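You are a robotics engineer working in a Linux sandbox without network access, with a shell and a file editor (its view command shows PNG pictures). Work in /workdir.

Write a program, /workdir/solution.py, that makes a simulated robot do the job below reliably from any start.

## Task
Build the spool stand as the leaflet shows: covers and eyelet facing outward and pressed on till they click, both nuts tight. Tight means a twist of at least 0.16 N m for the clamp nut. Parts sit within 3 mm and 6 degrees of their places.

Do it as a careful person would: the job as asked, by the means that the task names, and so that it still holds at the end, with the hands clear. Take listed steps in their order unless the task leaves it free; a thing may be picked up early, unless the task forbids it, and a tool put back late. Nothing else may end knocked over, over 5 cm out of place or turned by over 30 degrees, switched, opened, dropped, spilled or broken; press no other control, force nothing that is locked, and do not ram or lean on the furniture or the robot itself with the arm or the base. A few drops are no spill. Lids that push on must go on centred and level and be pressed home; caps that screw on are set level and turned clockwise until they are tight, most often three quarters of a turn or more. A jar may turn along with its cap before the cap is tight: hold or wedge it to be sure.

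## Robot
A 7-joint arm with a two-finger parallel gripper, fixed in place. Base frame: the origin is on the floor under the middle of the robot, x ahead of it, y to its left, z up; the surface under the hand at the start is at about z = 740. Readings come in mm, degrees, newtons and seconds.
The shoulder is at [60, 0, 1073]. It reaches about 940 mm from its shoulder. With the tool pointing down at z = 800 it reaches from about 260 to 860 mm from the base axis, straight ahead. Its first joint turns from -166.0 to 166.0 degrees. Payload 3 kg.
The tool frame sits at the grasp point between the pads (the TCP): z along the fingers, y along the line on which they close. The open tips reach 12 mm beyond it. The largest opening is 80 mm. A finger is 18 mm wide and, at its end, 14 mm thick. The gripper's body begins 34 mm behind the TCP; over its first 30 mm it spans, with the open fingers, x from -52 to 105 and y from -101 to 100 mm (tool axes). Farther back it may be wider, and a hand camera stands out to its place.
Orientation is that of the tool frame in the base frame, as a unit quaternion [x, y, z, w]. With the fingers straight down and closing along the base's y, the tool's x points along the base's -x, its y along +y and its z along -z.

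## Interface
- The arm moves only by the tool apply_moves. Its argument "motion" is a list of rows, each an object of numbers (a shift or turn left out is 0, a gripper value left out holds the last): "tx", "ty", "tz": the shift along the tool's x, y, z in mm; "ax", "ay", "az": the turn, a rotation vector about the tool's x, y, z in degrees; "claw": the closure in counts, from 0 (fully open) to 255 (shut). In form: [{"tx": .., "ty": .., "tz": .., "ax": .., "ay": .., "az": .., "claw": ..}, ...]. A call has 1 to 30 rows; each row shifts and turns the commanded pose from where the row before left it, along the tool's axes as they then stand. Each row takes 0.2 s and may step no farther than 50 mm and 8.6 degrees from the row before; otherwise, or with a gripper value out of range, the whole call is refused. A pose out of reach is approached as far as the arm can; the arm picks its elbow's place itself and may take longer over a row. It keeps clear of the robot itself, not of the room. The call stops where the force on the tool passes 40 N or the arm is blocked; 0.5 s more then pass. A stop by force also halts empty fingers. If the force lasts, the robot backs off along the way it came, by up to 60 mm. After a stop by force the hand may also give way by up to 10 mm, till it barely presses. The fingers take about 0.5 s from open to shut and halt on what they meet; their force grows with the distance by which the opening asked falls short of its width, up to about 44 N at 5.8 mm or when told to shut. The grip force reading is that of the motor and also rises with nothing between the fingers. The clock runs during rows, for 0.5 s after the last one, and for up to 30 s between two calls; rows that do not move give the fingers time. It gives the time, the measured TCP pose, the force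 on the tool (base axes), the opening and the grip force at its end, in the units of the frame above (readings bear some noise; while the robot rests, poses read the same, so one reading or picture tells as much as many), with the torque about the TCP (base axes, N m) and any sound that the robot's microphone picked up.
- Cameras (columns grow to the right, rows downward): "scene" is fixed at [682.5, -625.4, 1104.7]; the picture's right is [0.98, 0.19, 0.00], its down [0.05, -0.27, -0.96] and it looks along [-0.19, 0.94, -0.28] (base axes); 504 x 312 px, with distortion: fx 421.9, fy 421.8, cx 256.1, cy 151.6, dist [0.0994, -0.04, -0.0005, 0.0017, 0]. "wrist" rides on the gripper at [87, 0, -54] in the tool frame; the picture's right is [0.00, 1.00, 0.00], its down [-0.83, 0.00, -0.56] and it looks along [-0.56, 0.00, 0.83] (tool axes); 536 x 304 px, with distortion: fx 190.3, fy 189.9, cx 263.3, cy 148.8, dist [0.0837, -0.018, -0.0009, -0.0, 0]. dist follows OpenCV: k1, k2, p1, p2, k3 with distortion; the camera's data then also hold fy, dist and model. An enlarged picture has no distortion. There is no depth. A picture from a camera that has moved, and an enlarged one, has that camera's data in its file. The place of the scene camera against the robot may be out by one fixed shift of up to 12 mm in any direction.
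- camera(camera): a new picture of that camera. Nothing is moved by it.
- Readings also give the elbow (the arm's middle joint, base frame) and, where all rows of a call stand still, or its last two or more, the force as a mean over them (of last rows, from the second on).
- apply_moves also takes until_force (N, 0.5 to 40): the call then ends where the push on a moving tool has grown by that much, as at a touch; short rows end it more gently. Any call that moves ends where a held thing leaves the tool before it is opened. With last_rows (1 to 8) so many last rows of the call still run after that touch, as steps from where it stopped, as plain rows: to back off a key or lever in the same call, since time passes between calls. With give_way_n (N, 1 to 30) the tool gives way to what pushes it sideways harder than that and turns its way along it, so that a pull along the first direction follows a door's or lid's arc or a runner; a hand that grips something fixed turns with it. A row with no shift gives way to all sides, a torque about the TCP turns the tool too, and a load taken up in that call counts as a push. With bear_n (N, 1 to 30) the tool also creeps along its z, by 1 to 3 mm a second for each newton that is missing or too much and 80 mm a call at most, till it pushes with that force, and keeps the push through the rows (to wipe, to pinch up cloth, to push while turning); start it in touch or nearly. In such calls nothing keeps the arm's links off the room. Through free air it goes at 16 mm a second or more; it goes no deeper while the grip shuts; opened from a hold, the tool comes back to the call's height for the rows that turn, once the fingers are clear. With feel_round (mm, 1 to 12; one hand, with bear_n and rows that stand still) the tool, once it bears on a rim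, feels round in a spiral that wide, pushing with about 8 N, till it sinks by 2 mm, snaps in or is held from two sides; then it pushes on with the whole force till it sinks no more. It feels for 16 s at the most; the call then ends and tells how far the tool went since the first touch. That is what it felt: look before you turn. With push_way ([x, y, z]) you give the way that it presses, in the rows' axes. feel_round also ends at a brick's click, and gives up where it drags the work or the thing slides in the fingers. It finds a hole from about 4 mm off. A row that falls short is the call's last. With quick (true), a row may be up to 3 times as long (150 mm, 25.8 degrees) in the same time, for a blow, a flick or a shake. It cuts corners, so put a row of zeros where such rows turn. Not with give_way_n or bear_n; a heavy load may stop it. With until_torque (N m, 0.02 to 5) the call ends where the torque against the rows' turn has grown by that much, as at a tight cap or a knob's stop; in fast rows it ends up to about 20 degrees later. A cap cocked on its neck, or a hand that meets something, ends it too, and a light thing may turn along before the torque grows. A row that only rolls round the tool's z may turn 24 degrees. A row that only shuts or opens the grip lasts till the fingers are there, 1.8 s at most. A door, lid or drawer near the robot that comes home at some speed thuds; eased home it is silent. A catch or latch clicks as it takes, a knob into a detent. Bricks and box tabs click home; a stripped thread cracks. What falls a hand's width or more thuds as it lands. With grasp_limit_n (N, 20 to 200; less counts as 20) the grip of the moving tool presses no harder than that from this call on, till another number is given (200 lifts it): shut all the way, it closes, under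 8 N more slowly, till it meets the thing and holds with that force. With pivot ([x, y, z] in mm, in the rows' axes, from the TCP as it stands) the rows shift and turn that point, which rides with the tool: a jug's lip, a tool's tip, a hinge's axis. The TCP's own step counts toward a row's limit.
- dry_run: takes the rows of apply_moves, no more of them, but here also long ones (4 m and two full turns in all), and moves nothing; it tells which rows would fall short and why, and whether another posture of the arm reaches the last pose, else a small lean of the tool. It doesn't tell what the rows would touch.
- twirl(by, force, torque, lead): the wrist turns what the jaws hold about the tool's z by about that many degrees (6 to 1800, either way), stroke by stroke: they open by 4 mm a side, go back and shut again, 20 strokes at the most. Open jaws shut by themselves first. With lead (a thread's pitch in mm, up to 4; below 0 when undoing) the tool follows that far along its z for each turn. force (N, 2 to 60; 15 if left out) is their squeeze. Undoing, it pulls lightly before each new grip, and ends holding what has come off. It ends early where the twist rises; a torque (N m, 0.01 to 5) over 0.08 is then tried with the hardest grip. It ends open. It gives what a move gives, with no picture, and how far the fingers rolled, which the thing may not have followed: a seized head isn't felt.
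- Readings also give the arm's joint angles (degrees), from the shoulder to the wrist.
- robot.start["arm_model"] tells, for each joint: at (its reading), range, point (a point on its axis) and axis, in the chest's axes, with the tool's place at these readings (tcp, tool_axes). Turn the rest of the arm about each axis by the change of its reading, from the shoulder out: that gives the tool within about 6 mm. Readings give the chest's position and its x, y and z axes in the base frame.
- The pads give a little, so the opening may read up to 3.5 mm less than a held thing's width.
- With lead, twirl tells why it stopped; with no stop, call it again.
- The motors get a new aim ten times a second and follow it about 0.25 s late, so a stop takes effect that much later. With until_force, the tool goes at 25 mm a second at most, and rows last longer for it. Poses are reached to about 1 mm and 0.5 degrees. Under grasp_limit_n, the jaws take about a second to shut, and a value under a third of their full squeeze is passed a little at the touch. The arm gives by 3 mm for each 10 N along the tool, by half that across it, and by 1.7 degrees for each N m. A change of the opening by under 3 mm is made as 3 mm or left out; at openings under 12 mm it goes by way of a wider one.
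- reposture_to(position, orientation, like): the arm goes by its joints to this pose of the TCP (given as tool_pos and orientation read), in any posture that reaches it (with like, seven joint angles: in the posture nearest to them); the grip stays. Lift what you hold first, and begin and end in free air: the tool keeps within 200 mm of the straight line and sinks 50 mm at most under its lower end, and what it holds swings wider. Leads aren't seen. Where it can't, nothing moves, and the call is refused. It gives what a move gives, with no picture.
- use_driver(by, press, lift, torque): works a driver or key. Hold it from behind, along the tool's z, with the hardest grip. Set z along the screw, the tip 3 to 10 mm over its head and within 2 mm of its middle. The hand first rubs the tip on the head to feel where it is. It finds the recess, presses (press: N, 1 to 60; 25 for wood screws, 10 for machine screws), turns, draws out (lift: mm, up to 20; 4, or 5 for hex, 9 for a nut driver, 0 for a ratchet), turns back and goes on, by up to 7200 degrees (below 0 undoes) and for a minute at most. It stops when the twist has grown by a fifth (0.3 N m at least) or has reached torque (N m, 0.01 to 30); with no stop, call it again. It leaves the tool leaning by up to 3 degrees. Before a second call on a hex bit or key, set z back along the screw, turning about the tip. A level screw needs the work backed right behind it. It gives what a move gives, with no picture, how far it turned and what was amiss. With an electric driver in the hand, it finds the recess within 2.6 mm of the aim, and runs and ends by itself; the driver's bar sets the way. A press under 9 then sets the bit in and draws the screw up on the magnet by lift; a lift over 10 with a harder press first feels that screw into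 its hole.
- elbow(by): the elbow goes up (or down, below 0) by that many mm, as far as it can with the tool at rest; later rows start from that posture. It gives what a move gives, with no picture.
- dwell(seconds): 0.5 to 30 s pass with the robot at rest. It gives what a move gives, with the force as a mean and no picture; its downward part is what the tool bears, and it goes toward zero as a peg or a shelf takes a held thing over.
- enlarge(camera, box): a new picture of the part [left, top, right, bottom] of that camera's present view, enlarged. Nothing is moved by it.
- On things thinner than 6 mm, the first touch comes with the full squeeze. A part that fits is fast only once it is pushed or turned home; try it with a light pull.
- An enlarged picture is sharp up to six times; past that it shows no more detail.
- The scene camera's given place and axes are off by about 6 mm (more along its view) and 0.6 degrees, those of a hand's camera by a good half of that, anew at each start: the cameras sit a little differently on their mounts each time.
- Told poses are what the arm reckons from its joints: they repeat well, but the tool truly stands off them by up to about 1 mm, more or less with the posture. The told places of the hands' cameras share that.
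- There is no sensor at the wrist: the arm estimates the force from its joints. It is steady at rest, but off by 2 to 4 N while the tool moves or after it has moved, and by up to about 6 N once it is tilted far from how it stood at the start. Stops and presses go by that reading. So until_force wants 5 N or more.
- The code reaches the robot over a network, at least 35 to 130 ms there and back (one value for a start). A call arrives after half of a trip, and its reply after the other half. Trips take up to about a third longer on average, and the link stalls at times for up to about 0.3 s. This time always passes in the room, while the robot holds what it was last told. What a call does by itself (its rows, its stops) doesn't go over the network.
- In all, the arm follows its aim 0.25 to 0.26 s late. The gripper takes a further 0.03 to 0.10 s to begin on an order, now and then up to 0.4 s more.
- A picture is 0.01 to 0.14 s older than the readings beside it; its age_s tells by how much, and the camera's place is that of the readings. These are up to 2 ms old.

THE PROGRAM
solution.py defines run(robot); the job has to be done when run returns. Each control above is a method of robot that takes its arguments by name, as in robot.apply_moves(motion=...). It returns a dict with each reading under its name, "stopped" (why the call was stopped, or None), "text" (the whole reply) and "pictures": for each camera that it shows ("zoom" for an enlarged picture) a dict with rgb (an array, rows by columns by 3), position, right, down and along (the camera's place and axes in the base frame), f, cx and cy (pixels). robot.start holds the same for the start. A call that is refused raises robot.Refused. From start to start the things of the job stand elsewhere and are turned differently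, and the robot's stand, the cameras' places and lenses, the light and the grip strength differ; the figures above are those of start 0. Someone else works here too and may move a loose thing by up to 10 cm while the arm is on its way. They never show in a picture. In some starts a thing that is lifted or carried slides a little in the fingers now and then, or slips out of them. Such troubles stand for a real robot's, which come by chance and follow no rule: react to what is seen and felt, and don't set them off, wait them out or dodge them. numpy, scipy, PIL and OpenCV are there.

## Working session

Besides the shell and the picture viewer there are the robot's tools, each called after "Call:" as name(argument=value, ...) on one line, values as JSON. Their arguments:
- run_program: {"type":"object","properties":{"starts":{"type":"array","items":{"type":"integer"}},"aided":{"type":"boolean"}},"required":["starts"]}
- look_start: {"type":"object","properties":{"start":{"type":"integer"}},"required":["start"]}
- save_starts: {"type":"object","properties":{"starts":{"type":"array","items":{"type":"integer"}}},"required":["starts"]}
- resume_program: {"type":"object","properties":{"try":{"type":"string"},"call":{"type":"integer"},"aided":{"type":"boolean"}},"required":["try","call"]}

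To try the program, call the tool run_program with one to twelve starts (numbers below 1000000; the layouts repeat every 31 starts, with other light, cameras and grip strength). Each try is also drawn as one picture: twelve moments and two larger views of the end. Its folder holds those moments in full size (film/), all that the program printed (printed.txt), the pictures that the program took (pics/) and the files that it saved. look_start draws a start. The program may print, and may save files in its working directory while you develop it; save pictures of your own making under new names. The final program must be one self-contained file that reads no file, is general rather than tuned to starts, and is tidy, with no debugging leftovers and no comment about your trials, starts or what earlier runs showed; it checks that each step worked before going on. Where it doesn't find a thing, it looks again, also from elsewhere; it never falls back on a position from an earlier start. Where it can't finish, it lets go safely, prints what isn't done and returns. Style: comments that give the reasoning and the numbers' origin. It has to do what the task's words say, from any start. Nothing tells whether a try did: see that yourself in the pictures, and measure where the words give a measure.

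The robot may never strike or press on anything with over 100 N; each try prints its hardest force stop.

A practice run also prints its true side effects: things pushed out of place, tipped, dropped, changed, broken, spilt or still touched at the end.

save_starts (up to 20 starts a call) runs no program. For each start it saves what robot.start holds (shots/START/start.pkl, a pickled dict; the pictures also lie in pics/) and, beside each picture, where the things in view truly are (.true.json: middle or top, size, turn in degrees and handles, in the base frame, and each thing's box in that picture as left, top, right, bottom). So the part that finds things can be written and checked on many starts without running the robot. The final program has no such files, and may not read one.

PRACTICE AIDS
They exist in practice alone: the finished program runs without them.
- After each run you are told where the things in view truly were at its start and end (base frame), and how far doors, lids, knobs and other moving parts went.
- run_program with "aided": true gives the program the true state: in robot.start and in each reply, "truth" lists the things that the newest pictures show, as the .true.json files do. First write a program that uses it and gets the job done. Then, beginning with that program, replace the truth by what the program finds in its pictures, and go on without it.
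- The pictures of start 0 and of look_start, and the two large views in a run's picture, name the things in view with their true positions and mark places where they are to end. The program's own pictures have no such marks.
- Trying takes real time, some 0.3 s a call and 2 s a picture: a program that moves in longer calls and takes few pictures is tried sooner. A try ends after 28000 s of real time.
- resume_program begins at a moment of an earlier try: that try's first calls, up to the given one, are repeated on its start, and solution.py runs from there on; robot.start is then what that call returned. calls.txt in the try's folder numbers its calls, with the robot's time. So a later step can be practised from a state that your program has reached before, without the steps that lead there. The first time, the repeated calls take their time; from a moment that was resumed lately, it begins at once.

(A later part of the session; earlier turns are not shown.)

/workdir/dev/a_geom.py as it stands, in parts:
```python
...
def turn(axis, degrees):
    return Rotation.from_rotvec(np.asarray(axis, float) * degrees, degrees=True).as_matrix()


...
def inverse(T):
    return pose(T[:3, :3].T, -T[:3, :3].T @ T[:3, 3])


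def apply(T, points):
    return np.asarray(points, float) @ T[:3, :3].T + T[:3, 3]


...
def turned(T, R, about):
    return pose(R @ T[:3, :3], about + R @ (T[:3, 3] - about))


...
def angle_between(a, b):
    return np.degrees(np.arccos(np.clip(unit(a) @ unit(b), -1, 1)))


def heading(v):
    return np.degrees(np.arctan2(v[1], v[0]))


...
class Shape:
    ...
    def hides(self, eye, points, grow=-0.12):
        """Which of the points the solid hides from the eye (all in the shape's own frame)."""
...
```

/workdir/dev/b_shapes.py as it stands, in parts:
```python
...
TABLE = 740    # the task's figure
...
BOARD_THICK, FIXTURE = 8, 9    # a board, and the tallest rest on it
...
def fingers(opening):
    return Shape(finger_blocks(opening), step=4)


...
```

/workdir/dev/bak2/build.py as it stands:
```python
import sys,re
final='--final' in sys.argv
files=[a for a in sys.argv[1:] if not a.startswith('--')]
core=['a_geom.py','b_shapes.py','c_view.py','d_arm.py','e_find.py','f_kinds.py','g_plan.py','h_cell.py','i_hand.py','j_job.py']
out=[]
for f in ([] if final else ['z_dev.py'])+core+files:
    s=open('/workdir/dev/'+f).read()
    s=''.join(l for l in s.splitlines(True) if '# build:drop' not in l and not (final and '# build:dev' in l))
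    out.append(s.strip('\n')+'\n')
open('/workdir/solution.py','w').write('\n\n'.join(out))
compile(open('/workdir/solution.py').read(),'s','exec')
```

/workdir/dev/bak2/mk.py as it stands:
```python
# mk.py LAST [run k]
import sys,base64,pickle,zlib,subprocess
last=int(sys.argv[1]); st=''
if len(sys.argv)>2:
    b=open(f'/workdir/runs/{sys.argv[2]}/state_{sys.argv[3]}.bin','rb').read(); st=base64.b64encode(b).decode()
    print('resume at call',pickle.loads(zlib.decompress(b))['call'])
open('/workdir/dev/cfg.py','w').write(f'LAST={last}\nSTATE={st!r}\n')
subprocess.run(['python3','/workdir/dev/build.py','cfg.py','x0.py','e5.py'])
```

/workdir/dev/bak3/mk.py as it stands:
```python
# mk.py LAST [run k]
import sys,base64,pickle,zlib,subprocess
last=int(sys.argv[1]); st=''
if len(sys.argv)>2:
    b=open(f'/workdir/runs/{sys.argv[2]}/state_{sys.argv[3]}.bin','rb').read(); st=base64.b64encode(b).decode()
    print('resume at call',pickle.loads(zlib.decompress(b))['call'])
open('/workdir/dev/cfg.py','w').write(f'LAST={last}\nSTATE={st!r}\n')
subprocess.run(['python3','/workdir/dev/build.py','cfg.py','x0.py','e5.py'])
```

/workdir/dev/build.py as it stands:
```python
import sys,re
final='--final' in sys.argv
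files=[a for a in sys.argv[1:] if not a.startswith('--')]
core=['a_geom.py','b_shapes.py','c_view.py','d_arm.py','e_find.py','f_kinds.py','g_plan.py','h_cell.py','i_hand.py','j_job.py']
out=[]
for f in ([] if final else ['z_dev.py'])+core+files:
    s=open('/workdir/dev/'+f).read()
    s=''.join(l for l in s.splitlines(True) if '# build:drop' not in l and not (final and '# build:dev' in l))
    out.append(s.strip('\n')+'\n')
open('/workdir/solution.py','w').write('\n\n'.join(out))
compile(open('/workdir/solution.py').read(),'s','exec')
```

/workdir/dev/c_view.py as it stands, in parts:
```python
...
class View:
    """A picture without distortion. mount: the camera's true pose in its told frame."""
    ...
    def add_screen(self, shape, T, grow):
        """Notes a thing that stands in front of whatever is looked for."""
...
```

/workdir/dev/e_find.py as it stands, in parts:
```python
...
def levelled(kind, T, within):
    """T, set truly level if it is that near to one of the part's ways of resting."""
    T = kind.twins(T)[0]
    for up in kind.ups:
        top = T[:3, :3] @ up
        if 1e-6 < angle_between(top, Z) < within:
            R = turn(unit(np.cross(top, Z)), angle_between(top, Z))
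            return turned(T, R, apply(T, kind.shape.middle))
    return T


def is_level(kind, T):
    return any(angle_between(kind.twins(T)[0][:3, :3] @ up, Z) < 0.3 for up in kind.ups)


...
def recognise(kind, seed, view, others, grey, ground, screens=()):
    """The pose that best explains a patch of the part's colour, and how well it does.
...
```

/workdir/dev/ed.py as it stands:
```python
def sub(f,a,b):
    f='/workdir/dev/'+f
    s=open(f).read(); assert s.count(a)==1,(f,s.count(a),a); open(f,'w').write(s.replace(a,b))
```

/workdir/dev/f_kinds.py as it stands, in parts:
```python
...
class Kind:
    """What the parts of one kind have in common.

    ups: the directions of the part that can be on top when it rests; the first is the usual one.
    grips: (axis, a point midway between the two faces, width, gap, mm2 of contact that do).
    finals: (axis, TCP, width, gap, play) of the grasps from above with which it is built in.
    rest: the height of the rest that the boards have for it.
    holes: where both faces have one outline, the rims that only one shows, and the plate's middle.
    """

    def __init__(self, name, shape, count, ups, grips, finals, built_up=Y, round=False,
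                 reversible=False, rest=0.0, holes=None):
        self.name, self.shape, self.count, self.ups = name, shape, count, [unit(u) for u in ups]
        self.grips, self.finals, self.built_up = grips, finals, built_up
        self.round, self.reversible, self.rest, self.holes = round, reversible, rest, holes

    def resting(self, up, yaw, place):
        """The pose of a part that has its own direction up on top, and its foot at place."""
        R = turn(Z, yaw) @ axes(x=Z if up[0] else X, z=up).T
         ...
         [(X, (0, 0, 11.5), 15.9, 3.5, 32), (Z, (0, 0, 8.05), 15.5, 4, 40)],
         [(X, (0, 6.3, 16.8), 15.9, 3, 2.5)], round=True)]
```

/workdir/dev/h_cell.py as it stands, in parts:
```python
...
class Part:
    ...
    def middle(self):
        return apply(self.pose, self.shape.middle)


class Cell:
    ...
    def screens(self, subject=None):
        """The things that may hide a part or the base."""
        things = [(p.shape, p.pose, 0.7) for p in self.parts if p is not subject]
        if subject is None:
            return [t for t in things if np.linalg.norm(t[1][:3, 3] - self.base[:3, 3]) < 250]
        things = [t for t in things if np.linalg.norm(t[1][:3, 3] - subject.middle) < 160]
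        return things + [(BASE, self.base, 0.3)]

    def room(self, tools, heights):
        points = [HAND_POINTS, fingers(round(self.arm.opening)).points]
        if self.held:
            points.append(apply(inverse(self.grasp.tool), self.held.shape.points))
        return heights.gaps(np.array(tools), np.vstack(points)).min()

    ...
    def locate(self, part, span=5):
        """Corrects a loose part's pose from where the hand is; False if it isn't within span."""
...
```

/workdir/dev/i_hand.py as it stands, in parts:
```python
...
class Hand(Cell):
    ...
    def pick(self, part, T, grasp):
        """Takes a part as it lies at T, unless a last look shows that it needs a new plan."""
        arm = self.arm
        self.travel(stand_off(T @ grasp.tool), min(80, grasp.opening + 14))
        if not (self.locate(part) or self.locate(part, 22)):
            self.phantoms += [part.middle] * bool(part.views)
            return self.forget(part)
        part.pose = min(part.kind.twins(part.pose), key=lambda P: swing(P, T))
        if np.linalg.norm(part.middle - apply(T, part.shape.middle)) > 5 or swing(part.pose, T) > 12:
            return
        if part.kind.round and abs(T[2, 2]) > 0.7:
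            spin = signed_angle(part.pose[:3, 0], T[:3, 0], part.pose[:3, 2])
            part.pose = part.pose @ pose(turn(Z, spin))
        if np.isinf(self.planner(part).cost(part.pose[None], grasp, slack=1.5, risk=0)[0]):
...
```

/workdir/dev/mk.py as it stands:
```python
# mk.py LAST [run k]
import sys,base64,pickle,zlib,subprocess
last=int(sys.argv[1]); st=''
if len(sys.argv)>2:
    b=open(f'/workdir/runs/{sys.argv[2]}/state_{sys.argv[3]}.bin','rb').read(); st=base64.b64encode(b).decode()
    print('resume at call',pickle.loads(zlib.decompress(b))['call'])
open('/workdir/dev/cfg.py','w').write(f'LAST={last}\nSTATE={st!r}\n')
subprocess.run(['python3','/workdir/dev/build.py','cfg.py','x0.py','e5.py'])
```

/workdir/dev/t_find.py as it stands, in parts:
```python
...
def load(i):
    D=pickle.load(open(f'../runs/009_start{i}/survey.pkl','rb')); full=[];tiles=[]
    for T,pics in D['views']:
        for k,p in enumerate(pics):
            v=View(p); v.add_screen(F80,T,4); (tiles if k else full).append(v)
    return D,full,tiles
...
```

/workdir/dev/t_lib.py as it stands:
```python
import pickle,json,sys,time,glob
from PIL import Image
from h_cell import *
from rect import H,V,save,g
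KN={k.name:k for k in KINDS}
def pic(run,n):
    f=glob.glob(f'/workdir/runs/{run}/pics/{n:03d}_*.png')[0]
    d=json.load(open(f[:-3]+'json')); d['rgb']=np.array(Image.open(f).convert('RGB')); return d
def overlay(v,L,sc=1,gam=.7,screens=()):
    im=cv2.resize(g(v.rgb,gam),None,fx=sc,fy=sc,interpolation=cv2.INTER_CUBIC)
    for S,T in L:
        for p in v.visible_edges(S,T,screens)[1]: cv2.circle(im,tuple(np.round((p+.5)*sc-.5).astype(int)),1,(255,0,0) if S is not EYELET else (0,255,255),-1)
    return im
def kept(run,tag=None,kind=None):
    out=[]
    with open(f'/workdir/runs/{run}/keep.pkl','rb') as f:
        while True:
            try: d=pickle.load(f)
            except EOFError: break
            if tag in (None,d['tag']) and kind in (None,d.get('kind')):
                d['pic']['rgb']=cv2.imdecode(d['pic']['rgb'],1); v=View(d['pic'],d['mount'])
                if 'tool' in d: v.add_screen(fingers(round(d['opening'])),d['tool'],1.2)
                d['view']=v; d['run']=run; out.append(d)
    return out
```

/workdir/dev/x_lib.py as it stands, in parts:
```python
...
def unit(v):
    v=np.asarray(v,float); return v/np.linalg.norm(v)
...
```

```bash
cd /workdir/runs; awk '/#505 TRIAL/{f=1} f' 040_start76/log.txt | head -42 | cut -c1-170; ls 040_start76 | tr '\n' ' ' | cut -c1-1500
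```

```text
729 #505 TRIAL 3 False 4.9 -1.5 [28.7 -2.6 -30.0] 90 90)
733 #513 seed eyelet [491 400] 0.79 ([491.1 401.5 747.9] [0 1 0])
733 #513 plan eyelet inf w 19.291518821458904 tcp [-3.9 6 7] z [0 -1 0] cam 0.0 to ([327 571 756] [0 1 0])
743 #516 toppled? 0.0 0.0 [0 0 1]
743 #516 locate eyelet 5 0.0 [-4 5.9 0.1] [487.1 407.5 748] [0 1 -0.01]
743 #517 toppled? 0.0 0.0 [0 0 1]
743 #517 locate eyelet 22 0.0 [22.9 8.8 8] [513.9 410.4 755.9] [0 1 0]
751 #525 seed eyelet [490 400] 0.81 ([490.9 401.8 747.9] [0 1 0])
751 #525 plan eyelet inf w 19.290338074279298 tcp [-3.9 6 7] z [0 -1 0] cam -0.0 to ([327 571 756] [0 1 0])
762 #528 toppled? 0.0 0.0 [0 0 1]
762 #528 locate eyelet 5 0.0 [-1.6 4.7 0.2] [489.3 406.5 748.2] [0 0.86 0.51]
762 #529 toppled? 0.0 0.0 [0 0 1]
762 #529 locate eyelet 22 0.0 [22.9 8.8 8] [513.8 410.6 755.9] [0 1 0]
769 #537 seed eyelet [491 401] 0.77 ([491.2 401.8 747.9] [0 1 0])
769 #537 plan eyelet inf w 19.293673817211292 tcp [-3.9 6 7] z [0 -1 0] cam 0.0 to ([327 571 756] [0 1 0])
780 #540 toppled? 0.0 0.0 [0 0 1]
780 #540 locate eyelet 5 0.0 [-3.1 5.8 0] [488 407.6 747.9] [0 1 0]
780 #541 toppled? 0.0 0.0 [0 0 1]
780 #541 locate eyelet 22 0.0 [20.4 6.3 8] [511.6 408.1 755.9] [0 1 0]
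788 #549 seed eyelet [490 401] 0.78 ([491 401.7 747.9] [0 1 0])
791 #556 seed eyelet [492 402] 0.79 ([491.1 401.5 747.9] [0 1 0])
795 #563 seed eyelet [489 401] 0.73 ([491 401.7 747.9] [0 1 0])
799 #570 seed eyelet [491 399] 0.78 ([491 401.6 747.9] [0 1 0])
804 #577 seed eyelet [492 402] 0.83 ([491 401.2 747.9] [0 1 0])
817 #596 seed eyelet [493 400] 0.86 ([490.6 401.3 747.9] [0 1 0])
825 #609 seed eyelet [486 403] 0.68 ([490.3 402.2 747.9] [0 1 0])
830 #616 seed eyelet [489 398] 0.7 ([490.9 401.7 747.9] [0 1 0])
835 #623 seed eyelet [491 394] 0.84 ([490.9 401.5 747.9] [0 1 0])
839 #629 gone cover
839 #630 seed cover [511 539] 0.08 ([521.1 550.6 751.8] [0 0 1])
839 #631 seed cover [631 341] 0.2 ([614.8 362.5 743.8] [0 0 1])
839 #632 seed cover [662 71] 0.12 ([641.2 81.3 743.8] [0 0 1])
849 #639 seed cover [744 252] 0.87 ([739.3 254.3 759.8] [0 0 1])
849 #640 seed cover [532 202] 0.23 ([554.6 173.2 743.8] [0 0 1])
849 #641 seed cover [569 320] 0.17 ([570.7 299.9 743.8] [0 0 1])
849 #642 seed cover [533 540] 0.1 ([523.9 525.3 751.8] [0 0 1])
849 #643 seed cover [834 348] 0.11 ([859.1 343.2 751.8] [0 0 1])
849 #644 seed eyelet [490 401] 0.81 ([491.1 401.7 747.9] [0 1 0])
849 #644 plan eyelet inf w 19.305004673795978 tcp [-3.9 6 7] z [0 -1 0] cam 0.0 to ([691 61 756] [0 1 0])
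872 #647 toppled? 0.0 0.0 [0 0 1]
872 #647 locate eyelet 5 0.0 [-2.8 5.8 0] [488.3 407.6 747.9] [0 1 0]
872 #648 toppled? 0.0 0.0 [0 0 1]
calls.txt film.png keep.pkl log.txt ov0053_locate.jpg ov0064_inspect.jpg ov0077_locate.jpg ov0088_inspect.jpg ov0100_locate.jpg ov0111_inspect.jpg ov0146_confirm.jpg ov0149_locate.jpg ov0161_inspect.jpg ov0177_locate.jpg ov0188_inspect.jpg ov0189_host.jpg ov0230_inspect.jpg ov0231_host.jpg ov0275_inspect.jpg ov0276_host.jpg ov0313_inspect.jpg ov0314_host.jpg ov0357_inspect.jpg ov0358_host.jpg ov0400_inspect.jpg ov0402_inspect.jpg ov0417_locate.jpg ov0438_locate.jpg ov0459_locate.jpg ov0470_inspect.jpg ov0471_host.jpg ov0516_locate.jpg ov0517_locate.jpg ov0528_locate.jpg ov0529_locate.jpg ov0540_locate.jpg ov0541_locate.jpg ov0647_locate.jpg ov0648_locate.jpg ov0801_locate.jpg ov0802_locate.jpg ov0813_locate.jpg ov0814_locate.jpg ov0825_locate.jpg ov0826_locate.jpg ov0939_locate.jpg ov0940_locate.jpg ov1093_locate.jpg ov1094_locate.jpg ov1105_locate.jpg ov1106_locate.jpg ov1124_locate.jpg ov1125_locate.jpg ov1232_locate.jpg ov1233_locate.jpg ov1386_locate.jpg ov1387_locate.jpg ov1398_locate.jpg ov1399_locate.jpg ov1410_locate.jpg ov1411_locate.jpg ov1518_locate.jpg ov1519_locate.jpg printed.txt solution.py trace.txt truth.txt 
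```

View /workdir/runs/040_start76/ov0517_locate.jpg

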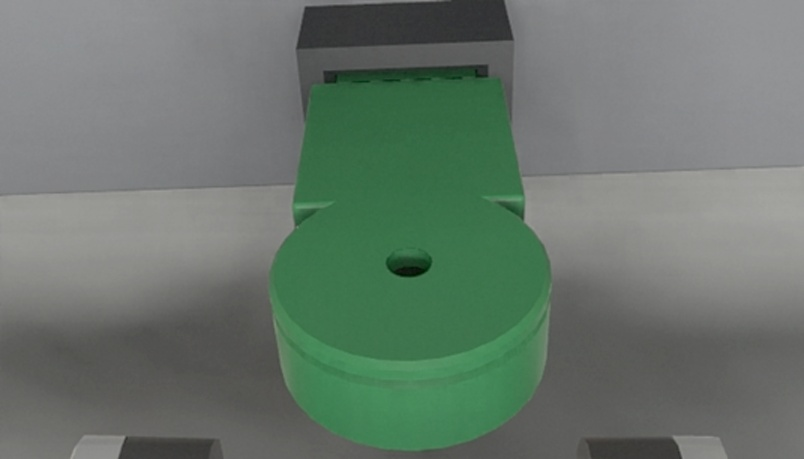

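```bash
cd /workdir/dev; cat > /tmp/e.py <<'E'
from ed import sub
sub('f_kinds.py','''    holes: where both faces have one outline, the rims that only one shows, and the plate's middle.
''','''    holes: where both faces have one outline, the rims that only one shows, and the plate's middle.
    askew: further directions that can be on top after a fall.
''')
sub('f_kinds.py','''reversible=False, rest=0.0, holes=None):''','''reversible=False, rest=0.0, holes=None, askew=()):''')
sub('f_kinds.py','''rest, holes

''','''rest, holes
        self.lies = self.ups + [unit(u) for u in askew]

''')
sub('f_kinds.py','''3, 2.5)], round=True)]''','''3, 2.5)], round=True, askew=[(0, 1, 0.4)])]''')
sub('e_find.py','''    for up in kind.ups:
        top = T[:3, :3] @ up
        if 1e-6 < angle_between(top, Z) < within:
            R = turn(unit(np.cross(top, Z)), angle_between(top, Z))
            return turned(T, R, apply(T, kind.shape.middle))
    return T
''','''    top = max((T[:3, :3] @ up for up in kind.lies), key=lambda top: top[2])
    if 1e-6 < angle_between(top, Z) < within:
        R = turn(unit(np.cross(top, Z)), angle_between(top, Z))
        return turned(T, R, apply(T, kind.shape.middle))
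    return T
''')
sub('e_find.py','''Z) < 0.3 for up in kind.ups)''','''Z) < 0.3 for up in kind.lies)''')
sub('e_find.py','''    for up in kind.ups:
        yaws''','''    for up in kind.lies:
        yaws''')
sub('h_cell.py','''    def room(self, tools, heights):''','''    def is_hidden(self, part):
        """Whether other things hide most of a part from the hand's camera."""
        eye, points = (self.arm.pose @ self.camera)[:3, 3], apply(part.pose, part.shape.points)
        return np.any([shape.hides(apply(inverse(T), eye), apply(inverse(T), points), grow)
                       for shape, T, grow in self.screens(part)], axis=0).mean() > 0.6

    def room(self, tools, heights):''')
sub('i_hand.py','''        if not (self.locate(part) or self.locate(part, 22)):
''','''        # One that has fallen behind something is taken where it was seen from above.
        if not (self.locate(part) or self.is_hidden(part) or self.locate(part, 22)):
''')
E
PYTHONPATH=. python3 /tmp/e.py; cat t16.py t_state.py z_dev.py; grep -n "def hides" -A16 b_shapes.py
```

```text
from t_lib import *
from t7 import picmap,truths
import t_state,e_find
e_find.LOG=lambda *a:0
np.set_printoptions(suppress=True,linewidth=200,precision=1)
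run,name,a,b=sys.argv[1],sys.argv[2],int(sys.argv[3]),int(sys.argv[4]); K=KN[name]
c=t_state.load(run,max(x for x in (int(f.split('_')[-1][:-4]) for f in glob.glob(f'/workdir/runs/{run}/state_*.bin')) if x<=a)); pm=picmap(run); TR=truths(run)
P=np.array(eval(sys.argv[5]),float); ims=[]; n=0
for call in sorted(pm):
    if a<=call<=b:
        v=View(pic(run,pm[call]),c.mount); v.add_screen(fingers(80),v.told@inverse(c.camera),1.2)
        if not v.inside(v.project(P),K.shape.radius*v.scale(P)*.7): continue
        seeds=[s for s,_ in blobs([v],name,c.grey,TABLE+16,*K.patch_sides())]+[s for s,_ in blobs([v],"steel",c.grey,TABLE+16,(5,28),(15,36)) if name=="bearing" and c.rests.at(s)==TABLE]
        near=[s for s in seeds if np.linalg.norm((s-P)[:2])<20]
        out=f'{call} sc{v.scale(P):.1f} steep{unit(v.eye-P)[2]:.2f} seeds{len(seeds)} near{len(near)}'
        if near and v.scale(P)>2.5:
            t=time.time(); T,m=recognise(K,near[0],v,[],c.grey,c.ground)
            if T is not None:
                out+=f' merit{m:.2f} {apply(T,K.shape.middle)} {T[2,:3].round(2)*100} {time.time()-t:.1f}s'
                ims.append(cv2.resize(overlay(v,[(K.shape,T)]),(402,228)))
        print(out); n+=1
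        if n>int(sys.argv[6]): break
if ims:
    ims=(ims+[ims[0]*0]*8)[:8]; Image.fromarray(np.vstack([np.hstack(ims[i:i+4]) for i in (0,4)])).save('/workdir/pics/a.png')
import sys,pickle,zlib,types,glob,time
import numpy as np
sys.path.insert(0,'/workdir/dev')
import z_dev
from j_job import *
import d_arm,e_find,h_cell,i_hand,j_job
np.set_printoptions(suppress=True,linewidth=200,precision=2)
class R:
    class Refused(Exception): pass
def load(run,call=None):
    if call is None: call=max(int(f.split('_')[-1][:-4]) for f in glob.glob(f'/workdir/runs/{run}/state_*.bin'))
    S=pickle.loads(zlib.decompress(open(f'/workdir/runs/{run}/state_{call}.bin','rb').read()))
    r=R(); r.start=S['start']; c=Builder(r); KIND={k.name:k for k in KINDS}
    for n in 'mount grey boards base leaflet camera lens frame'.split(): setattr(c,n,S[n])
    c.fixed=Heights(S['fixed'].astype(np.float32)); c.rests=Heights(S['rests'].astype(np.float32))
    for n,T,seat in S['parts']:
        c.parts.append(Part(KIND[n],T)); c.parts[-1].seat=seat
    for s,(i,done) in zip(c.seats,S['seats']): s.part,s.done=None if i is None else c.parts[i],done
    return c
def drawmap(c,out='/workdir/pics/a.png',extra=None):
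    h=np.maximum(c.heights().z,c.rests.z)
    im=cv2.applyColorMap(np.clip((h-740)*4,0,255).astype(np.uint8),cv2.COLORMAP_TURBO)
    im=im[100:620,350:900][::-1,::-1]
    cv2.imwrite(out,cv2.resize(im,None,fx=1.6,fy=1.6,interpolation=cv2.INTER_NEAREST))
import pickle, time, base64, zlib
import numpy as np
np.set_printoptions(suppress=True, linewidth=200)
_LOG = []
_T = [0, time.time(), 0]
def LOG(*a):
    s = ' '.join(str(x) for x in a).replace('array', '').replace('np.float64', '')
    s = ' '.join(s.split()).replace('([', '[').replace('])', ']').replace('[ ', '[').replace(' ]', ']').replace(' ,', ',').replace('-0.,', '0,').replace('-0. ', '0 ').replace('-0.]', '0]').replace('.,', ',').replace('. ', ' ').replace('.]', ']').replace(',', '')
    try:
        with open('log.txt', 'a') as f: f.write(f'{_T[0]:.0f} #{_T[2]} {s}\n')
    except OSError: pass
def NOTE(r):
    _T[0] = r['t']
    extra = {k: v for k, v in r.items() if k not in ('stopped', 'text', 't', 'tool_pos', 'orientation', 'ft_force', 'wrist_torque', 'opening', 'grasp_force', 'joint angles', 'elbow', 'chest position', 'chest axes', 'arm_model', 'pictures', 'truth', 'mean force', "joints allow a turn about the tool's z of")}
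    extra = {k: v for k, v in extra.items() if not k.startswith('stopped') and 'its own' not in k and 'so far' not in k}
    st = r['stopped']
    if st and 'by as much as was asked' in st: st = None
    if st or extra: LOG('   !', st, extra or '', r['ft_force'])
class Counting:
    def __init__(s, robot): s.r = robot; s.start = robot.start; s.Refused = robot.Refused
    def __getattr__(s, n):
        f = getattr(s.r, n)
        def call(**k):
            _T[2] += 1
            r = f(**k)
            if n == 'enlarge' and r.get('truth'):
                L = [(t['name'].split()[-1], *(int(x) for x in t['centre']), int(t['yaw']), t['tilt']) for t in r['truth'] if 'yaw' in t and 'tilt' in t and 'centre' in t]
                with open('truth.txt', 'a') as o: o.write(f'{_T[2]} {L}\n')
            return r
        return call

def SHOW(tag, view, things, screens=()):
    import cv2
    im = (255 * (view.rgb / 255.) ** .6).astype(np.uint8)
    im = cv2.resize(im, None, fx=1.5, fy=1.5, interpolation=cv2.INTER_CUBIC)
    for k, (S, T) in enumerate(things):
        for p in view.visible_edges(S, T, screens)[1]:
            cv2.circle(im, tuple(np.round((p + .5) * 1.5 - .5).astype(int)), 1, [(255, 0, 0), (0, 255, 255), (255, 255, 0)][k % 3], -1)
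    cv2.imwrite(f'ov{_T[2]:04d}_{tag}.jpg', im[..., ::-1])
def KEEP(tag, view, **k):
    pic = dict(rgb=view.rgb, f=view.f, cx=view.centre[0], cy=view.centre[1], position=view.told[:3, 3], right=view.told[:3, 0], down=view.told[:3, 1], along=view.told[:3, 2])
    import cv2
    pic['rgb'] = cv2.imencode('.png', view.rgb)[1]
    with open('keep.pkl', 'ab') as f: pickle.dump(dict(tag=tag, call=_T[2], pic=pic, mount=np.linalg.inv(view.told) @ view.pose, **k), f)

def TRACE(*a):
    try:
        with open('trace.txt', 'a') as f: f.write(f'{_T[0]:.0f} #{_T[2]} ' + ' '.join(str(x) for x in a) + '\n')
    except OSError: pass
class Enough(Exception): pass
_START = [None]
def MARK(c, seat):
    k = c.seats.index(seat)
    if not c.held and not c.way_out:
        c.arm.send([{'tz': 0}])
        idx = {id(p): i for i, p in enumerate(c.parts)}
        S = dict(start=_START[0], mount=c.mount, grey=c.grey, boards=c.boards, base=c.base, leaflet=c.leaflet, parts=[(p.kind.name, p.pose, p.seat) for p in c.parts],
                 seats=[(idx.get(id(s.part)), s.done) for s in c.seats], last_seen={k.name: v for k, v in c.last_seen.items()}, fixed=c.fixed.z.astype(np.float16), rests=c.rests.z.astype(np.float16), camera=c.camera, lens=c.lens, frame=c.frame, call=_T[2])
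        open(f'state_{_T[2]}.bin', 'wb').write(zlib.compress(pickle.dumps(S)))
    LOG('STEP', k, seat.kind.name, round(time.time() - _T[1]))
    if k >= LAST: raise Enough
```

```bash
cd /workdir/dev; grep -n "def hides" -A18 *.py | grep -v "^t\|^e[0-9]" | head -24; cat > t24.py <<'E'
from t_lib import *
import e_find,pickle,types
e_find.LOG=lambda *a:0
from h_cell import *
import h_cell
np.set_printoptions(suppress=True,linewidth=200,precision=2)
K=KN['eyelet']
for run,calls in (('040_start77',range(490,570)),('040_start76',range(140,470)),('040_start63',range(1,900))):
    f=open(f'/workdir/runs/{run}/keep.pkl','rb')
    while True:
        try: k=pickle.load(f)
        except EOFError: break
        if k['tag']!='locate' or k['kind']!='eyelet' or k['call'] not in calls: continue
        p=dict(k['pic']); p['rgb']=cv2.imdecode(p['rgb'],1)
        v=View(p,k['mount']); v.add_screen(fingers(round(k['opening'])),k['tool'],1.2)
        z=apply(k['T'],K.shape.middle)[2]
        ground=lambda pts:np.full(len(pts),TABLE+(BOARD_THICK if z>752 else 0))
        T,m=recognise(K,apply(k['T'],K.shape.middle),v,[],k['grey'],ground)
        print(run[-2:],k['call'],round(m,2),None if T is None else (apply(T,K.shape.middle),T[2,:3],round(heading(T[:3,2]))))
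E
python3 t24.py
```

```text
a_geom.py:159:    def hides(self, eye, points, grow=-0.12):
a_geom.py-160-        """Which of the points the solid hides from the eye (all in the shape's own frame)."""
a_geom.py-161-        start = points @ self.planes[:, :3].T + self.planes[:, 3] - grow
a_geom.py-162-        rate = (eye - points) @ self.planes[:, :3].T
a_geom.py-163-        rate[abs(rate) < 1e-9] = 1e-9
a_geom.py-164-        t = -start / rate
a_geom.py-165-        enter = np.maximum.reduceat(np.where(rate < 0, t, 0), self.first, axis=1)
a_geom.py-166-        leave = np.minimum.reduceat(np.where(rate > 0, t, 1), self.first, axis=1)
a_geom.py-167-        return (np.maximum(enter, 0) < np.minimum(leave, 1)).any(1)
a_geom.py-168-
a_geom.py-169-    def edges(self, eye):
a_geom.py-170-        """Points on the edges and outlines that the eye sees, with their directions."""
a_geom.py-171-        points, along = [self.points], [self.along]
a_geom.py-172-        for x, y, r, z0, z1 in self.rods:
a_geom.py-173-            to_eye = eye[:2] - (x, y)
a_geom.py-174-            far = np.linalg.norm(to_eye)
a_geom.py-175-            n = round((z1 - z0) / self.step)
a_geom.py-176-            if far > 2 * r and n > 1:
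a_geom.py-177-                z = z0 + (z1 - z0) * (np.arange(n) + 0.5) / n
77 493 0.82 (array([678.33, 382.21, 747.72]), array([0.  , 0.93, 0.37]), 105)
77 495 0.73 (array([677.9 , 381.84, 747.72]), array([-0.  ,  0.93,  0.37]), 105)
77 508 0.07 (array([672.94, 394.3 , 747.75]), array([0., 0., 1.]), -101)
77 509 0.07 (array([672.84, 394.27, 747.75]), array([-0.,  0.,  1.]), -84)
77 520 0.86 (array([678.54, 380.74, 747.71]), array([0.  , 0.93, 0.37]), 100)
77 532 0.07 (array([666.61, 388.36, 747.75]), array([-0.,  0.,  1.]), -61)
77 533 0.07 (array([666.43, 388.41, 747.75]), array([-0.,  0.,  1.]), -79)
77 544 0.91 (array([679.38, 376.37, 747.72]), array([-0.  ,  0.93,  0.37]), 100)
77 546 0.96 (array([679.22, 376.07, 747.72]), array([0.  , 0.93, 0.37]), 100)
77 558 0.86 (array([679.61, 378.74, 747.93]), array([0., 1., 0.]), 101)
76 149 1.01 (array([372.9 , 504.08, 755.75]), array([ 0., -0.,  1.]), 142)
76 177 0.91 (array([695.26,  81.  , 755.93]), array([-0.,  1.,  0.]), -65)
76 417 0.85 (array([199.31, 617.87, 755.93]), array([ 0.,  1., -0.]), 56)
76 438 0.9 (array([418.76, 359.8 , 747.93]), array([-0.,  1., -0.]), -67)
76 459 0.78 (array([300.09, 528.41, 755.93]), array([-0.,  1., -0.]), 9)
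63 117 0.99 (array([339.18, 326.81, 755.75]), array([ 0., -0.,  1.]), 105)
63 140 0.9 (array([699.66, -66.31, 755.93]), array([-0.,  1.,  0.]), -87)
63 337 0.84 (array([695.06, -96.2 , 755.93]), array([-0.,  1., -0.]), 164)
63 586 0.86 (array([696.19, -96.53, 755.93]), array([-0.,  1.,  0.]), 166)
63 769 0.84 (array([696.97, -93.19, 755.93]), array([-0.,  1., -0.]), 163)
```

```bash
cd /workdir/dev; mkdir -p bak5; cp [a-k]_*.py bak5/; python3 mk.py 13; ls ../runs | grep ^036 | tr '\n' ' '; cat show.sh
```

```text
036_start0 036_start1 036_start12 036_start15 036_start17 036_start18 036_start19 036_start2 036_start3 036_start4 036_start8 036_start9 #!/bin/bash
awk -v a=$2 -v b=$3 '{c=substr($2,2)+0} c>=a && c<=b' /workdir/runs/$1/log.txt | grep -v ' seed ' | grep -v "! None {'stops so far': '[^']*'} " | sed 's/stopped in row \([0-9]*\): the force on the tool changed by as much.*/FORCE row \1/; s/(the readings are from.*//' | cut -d' ' -f2- | cut -c1-${4:-150}
```

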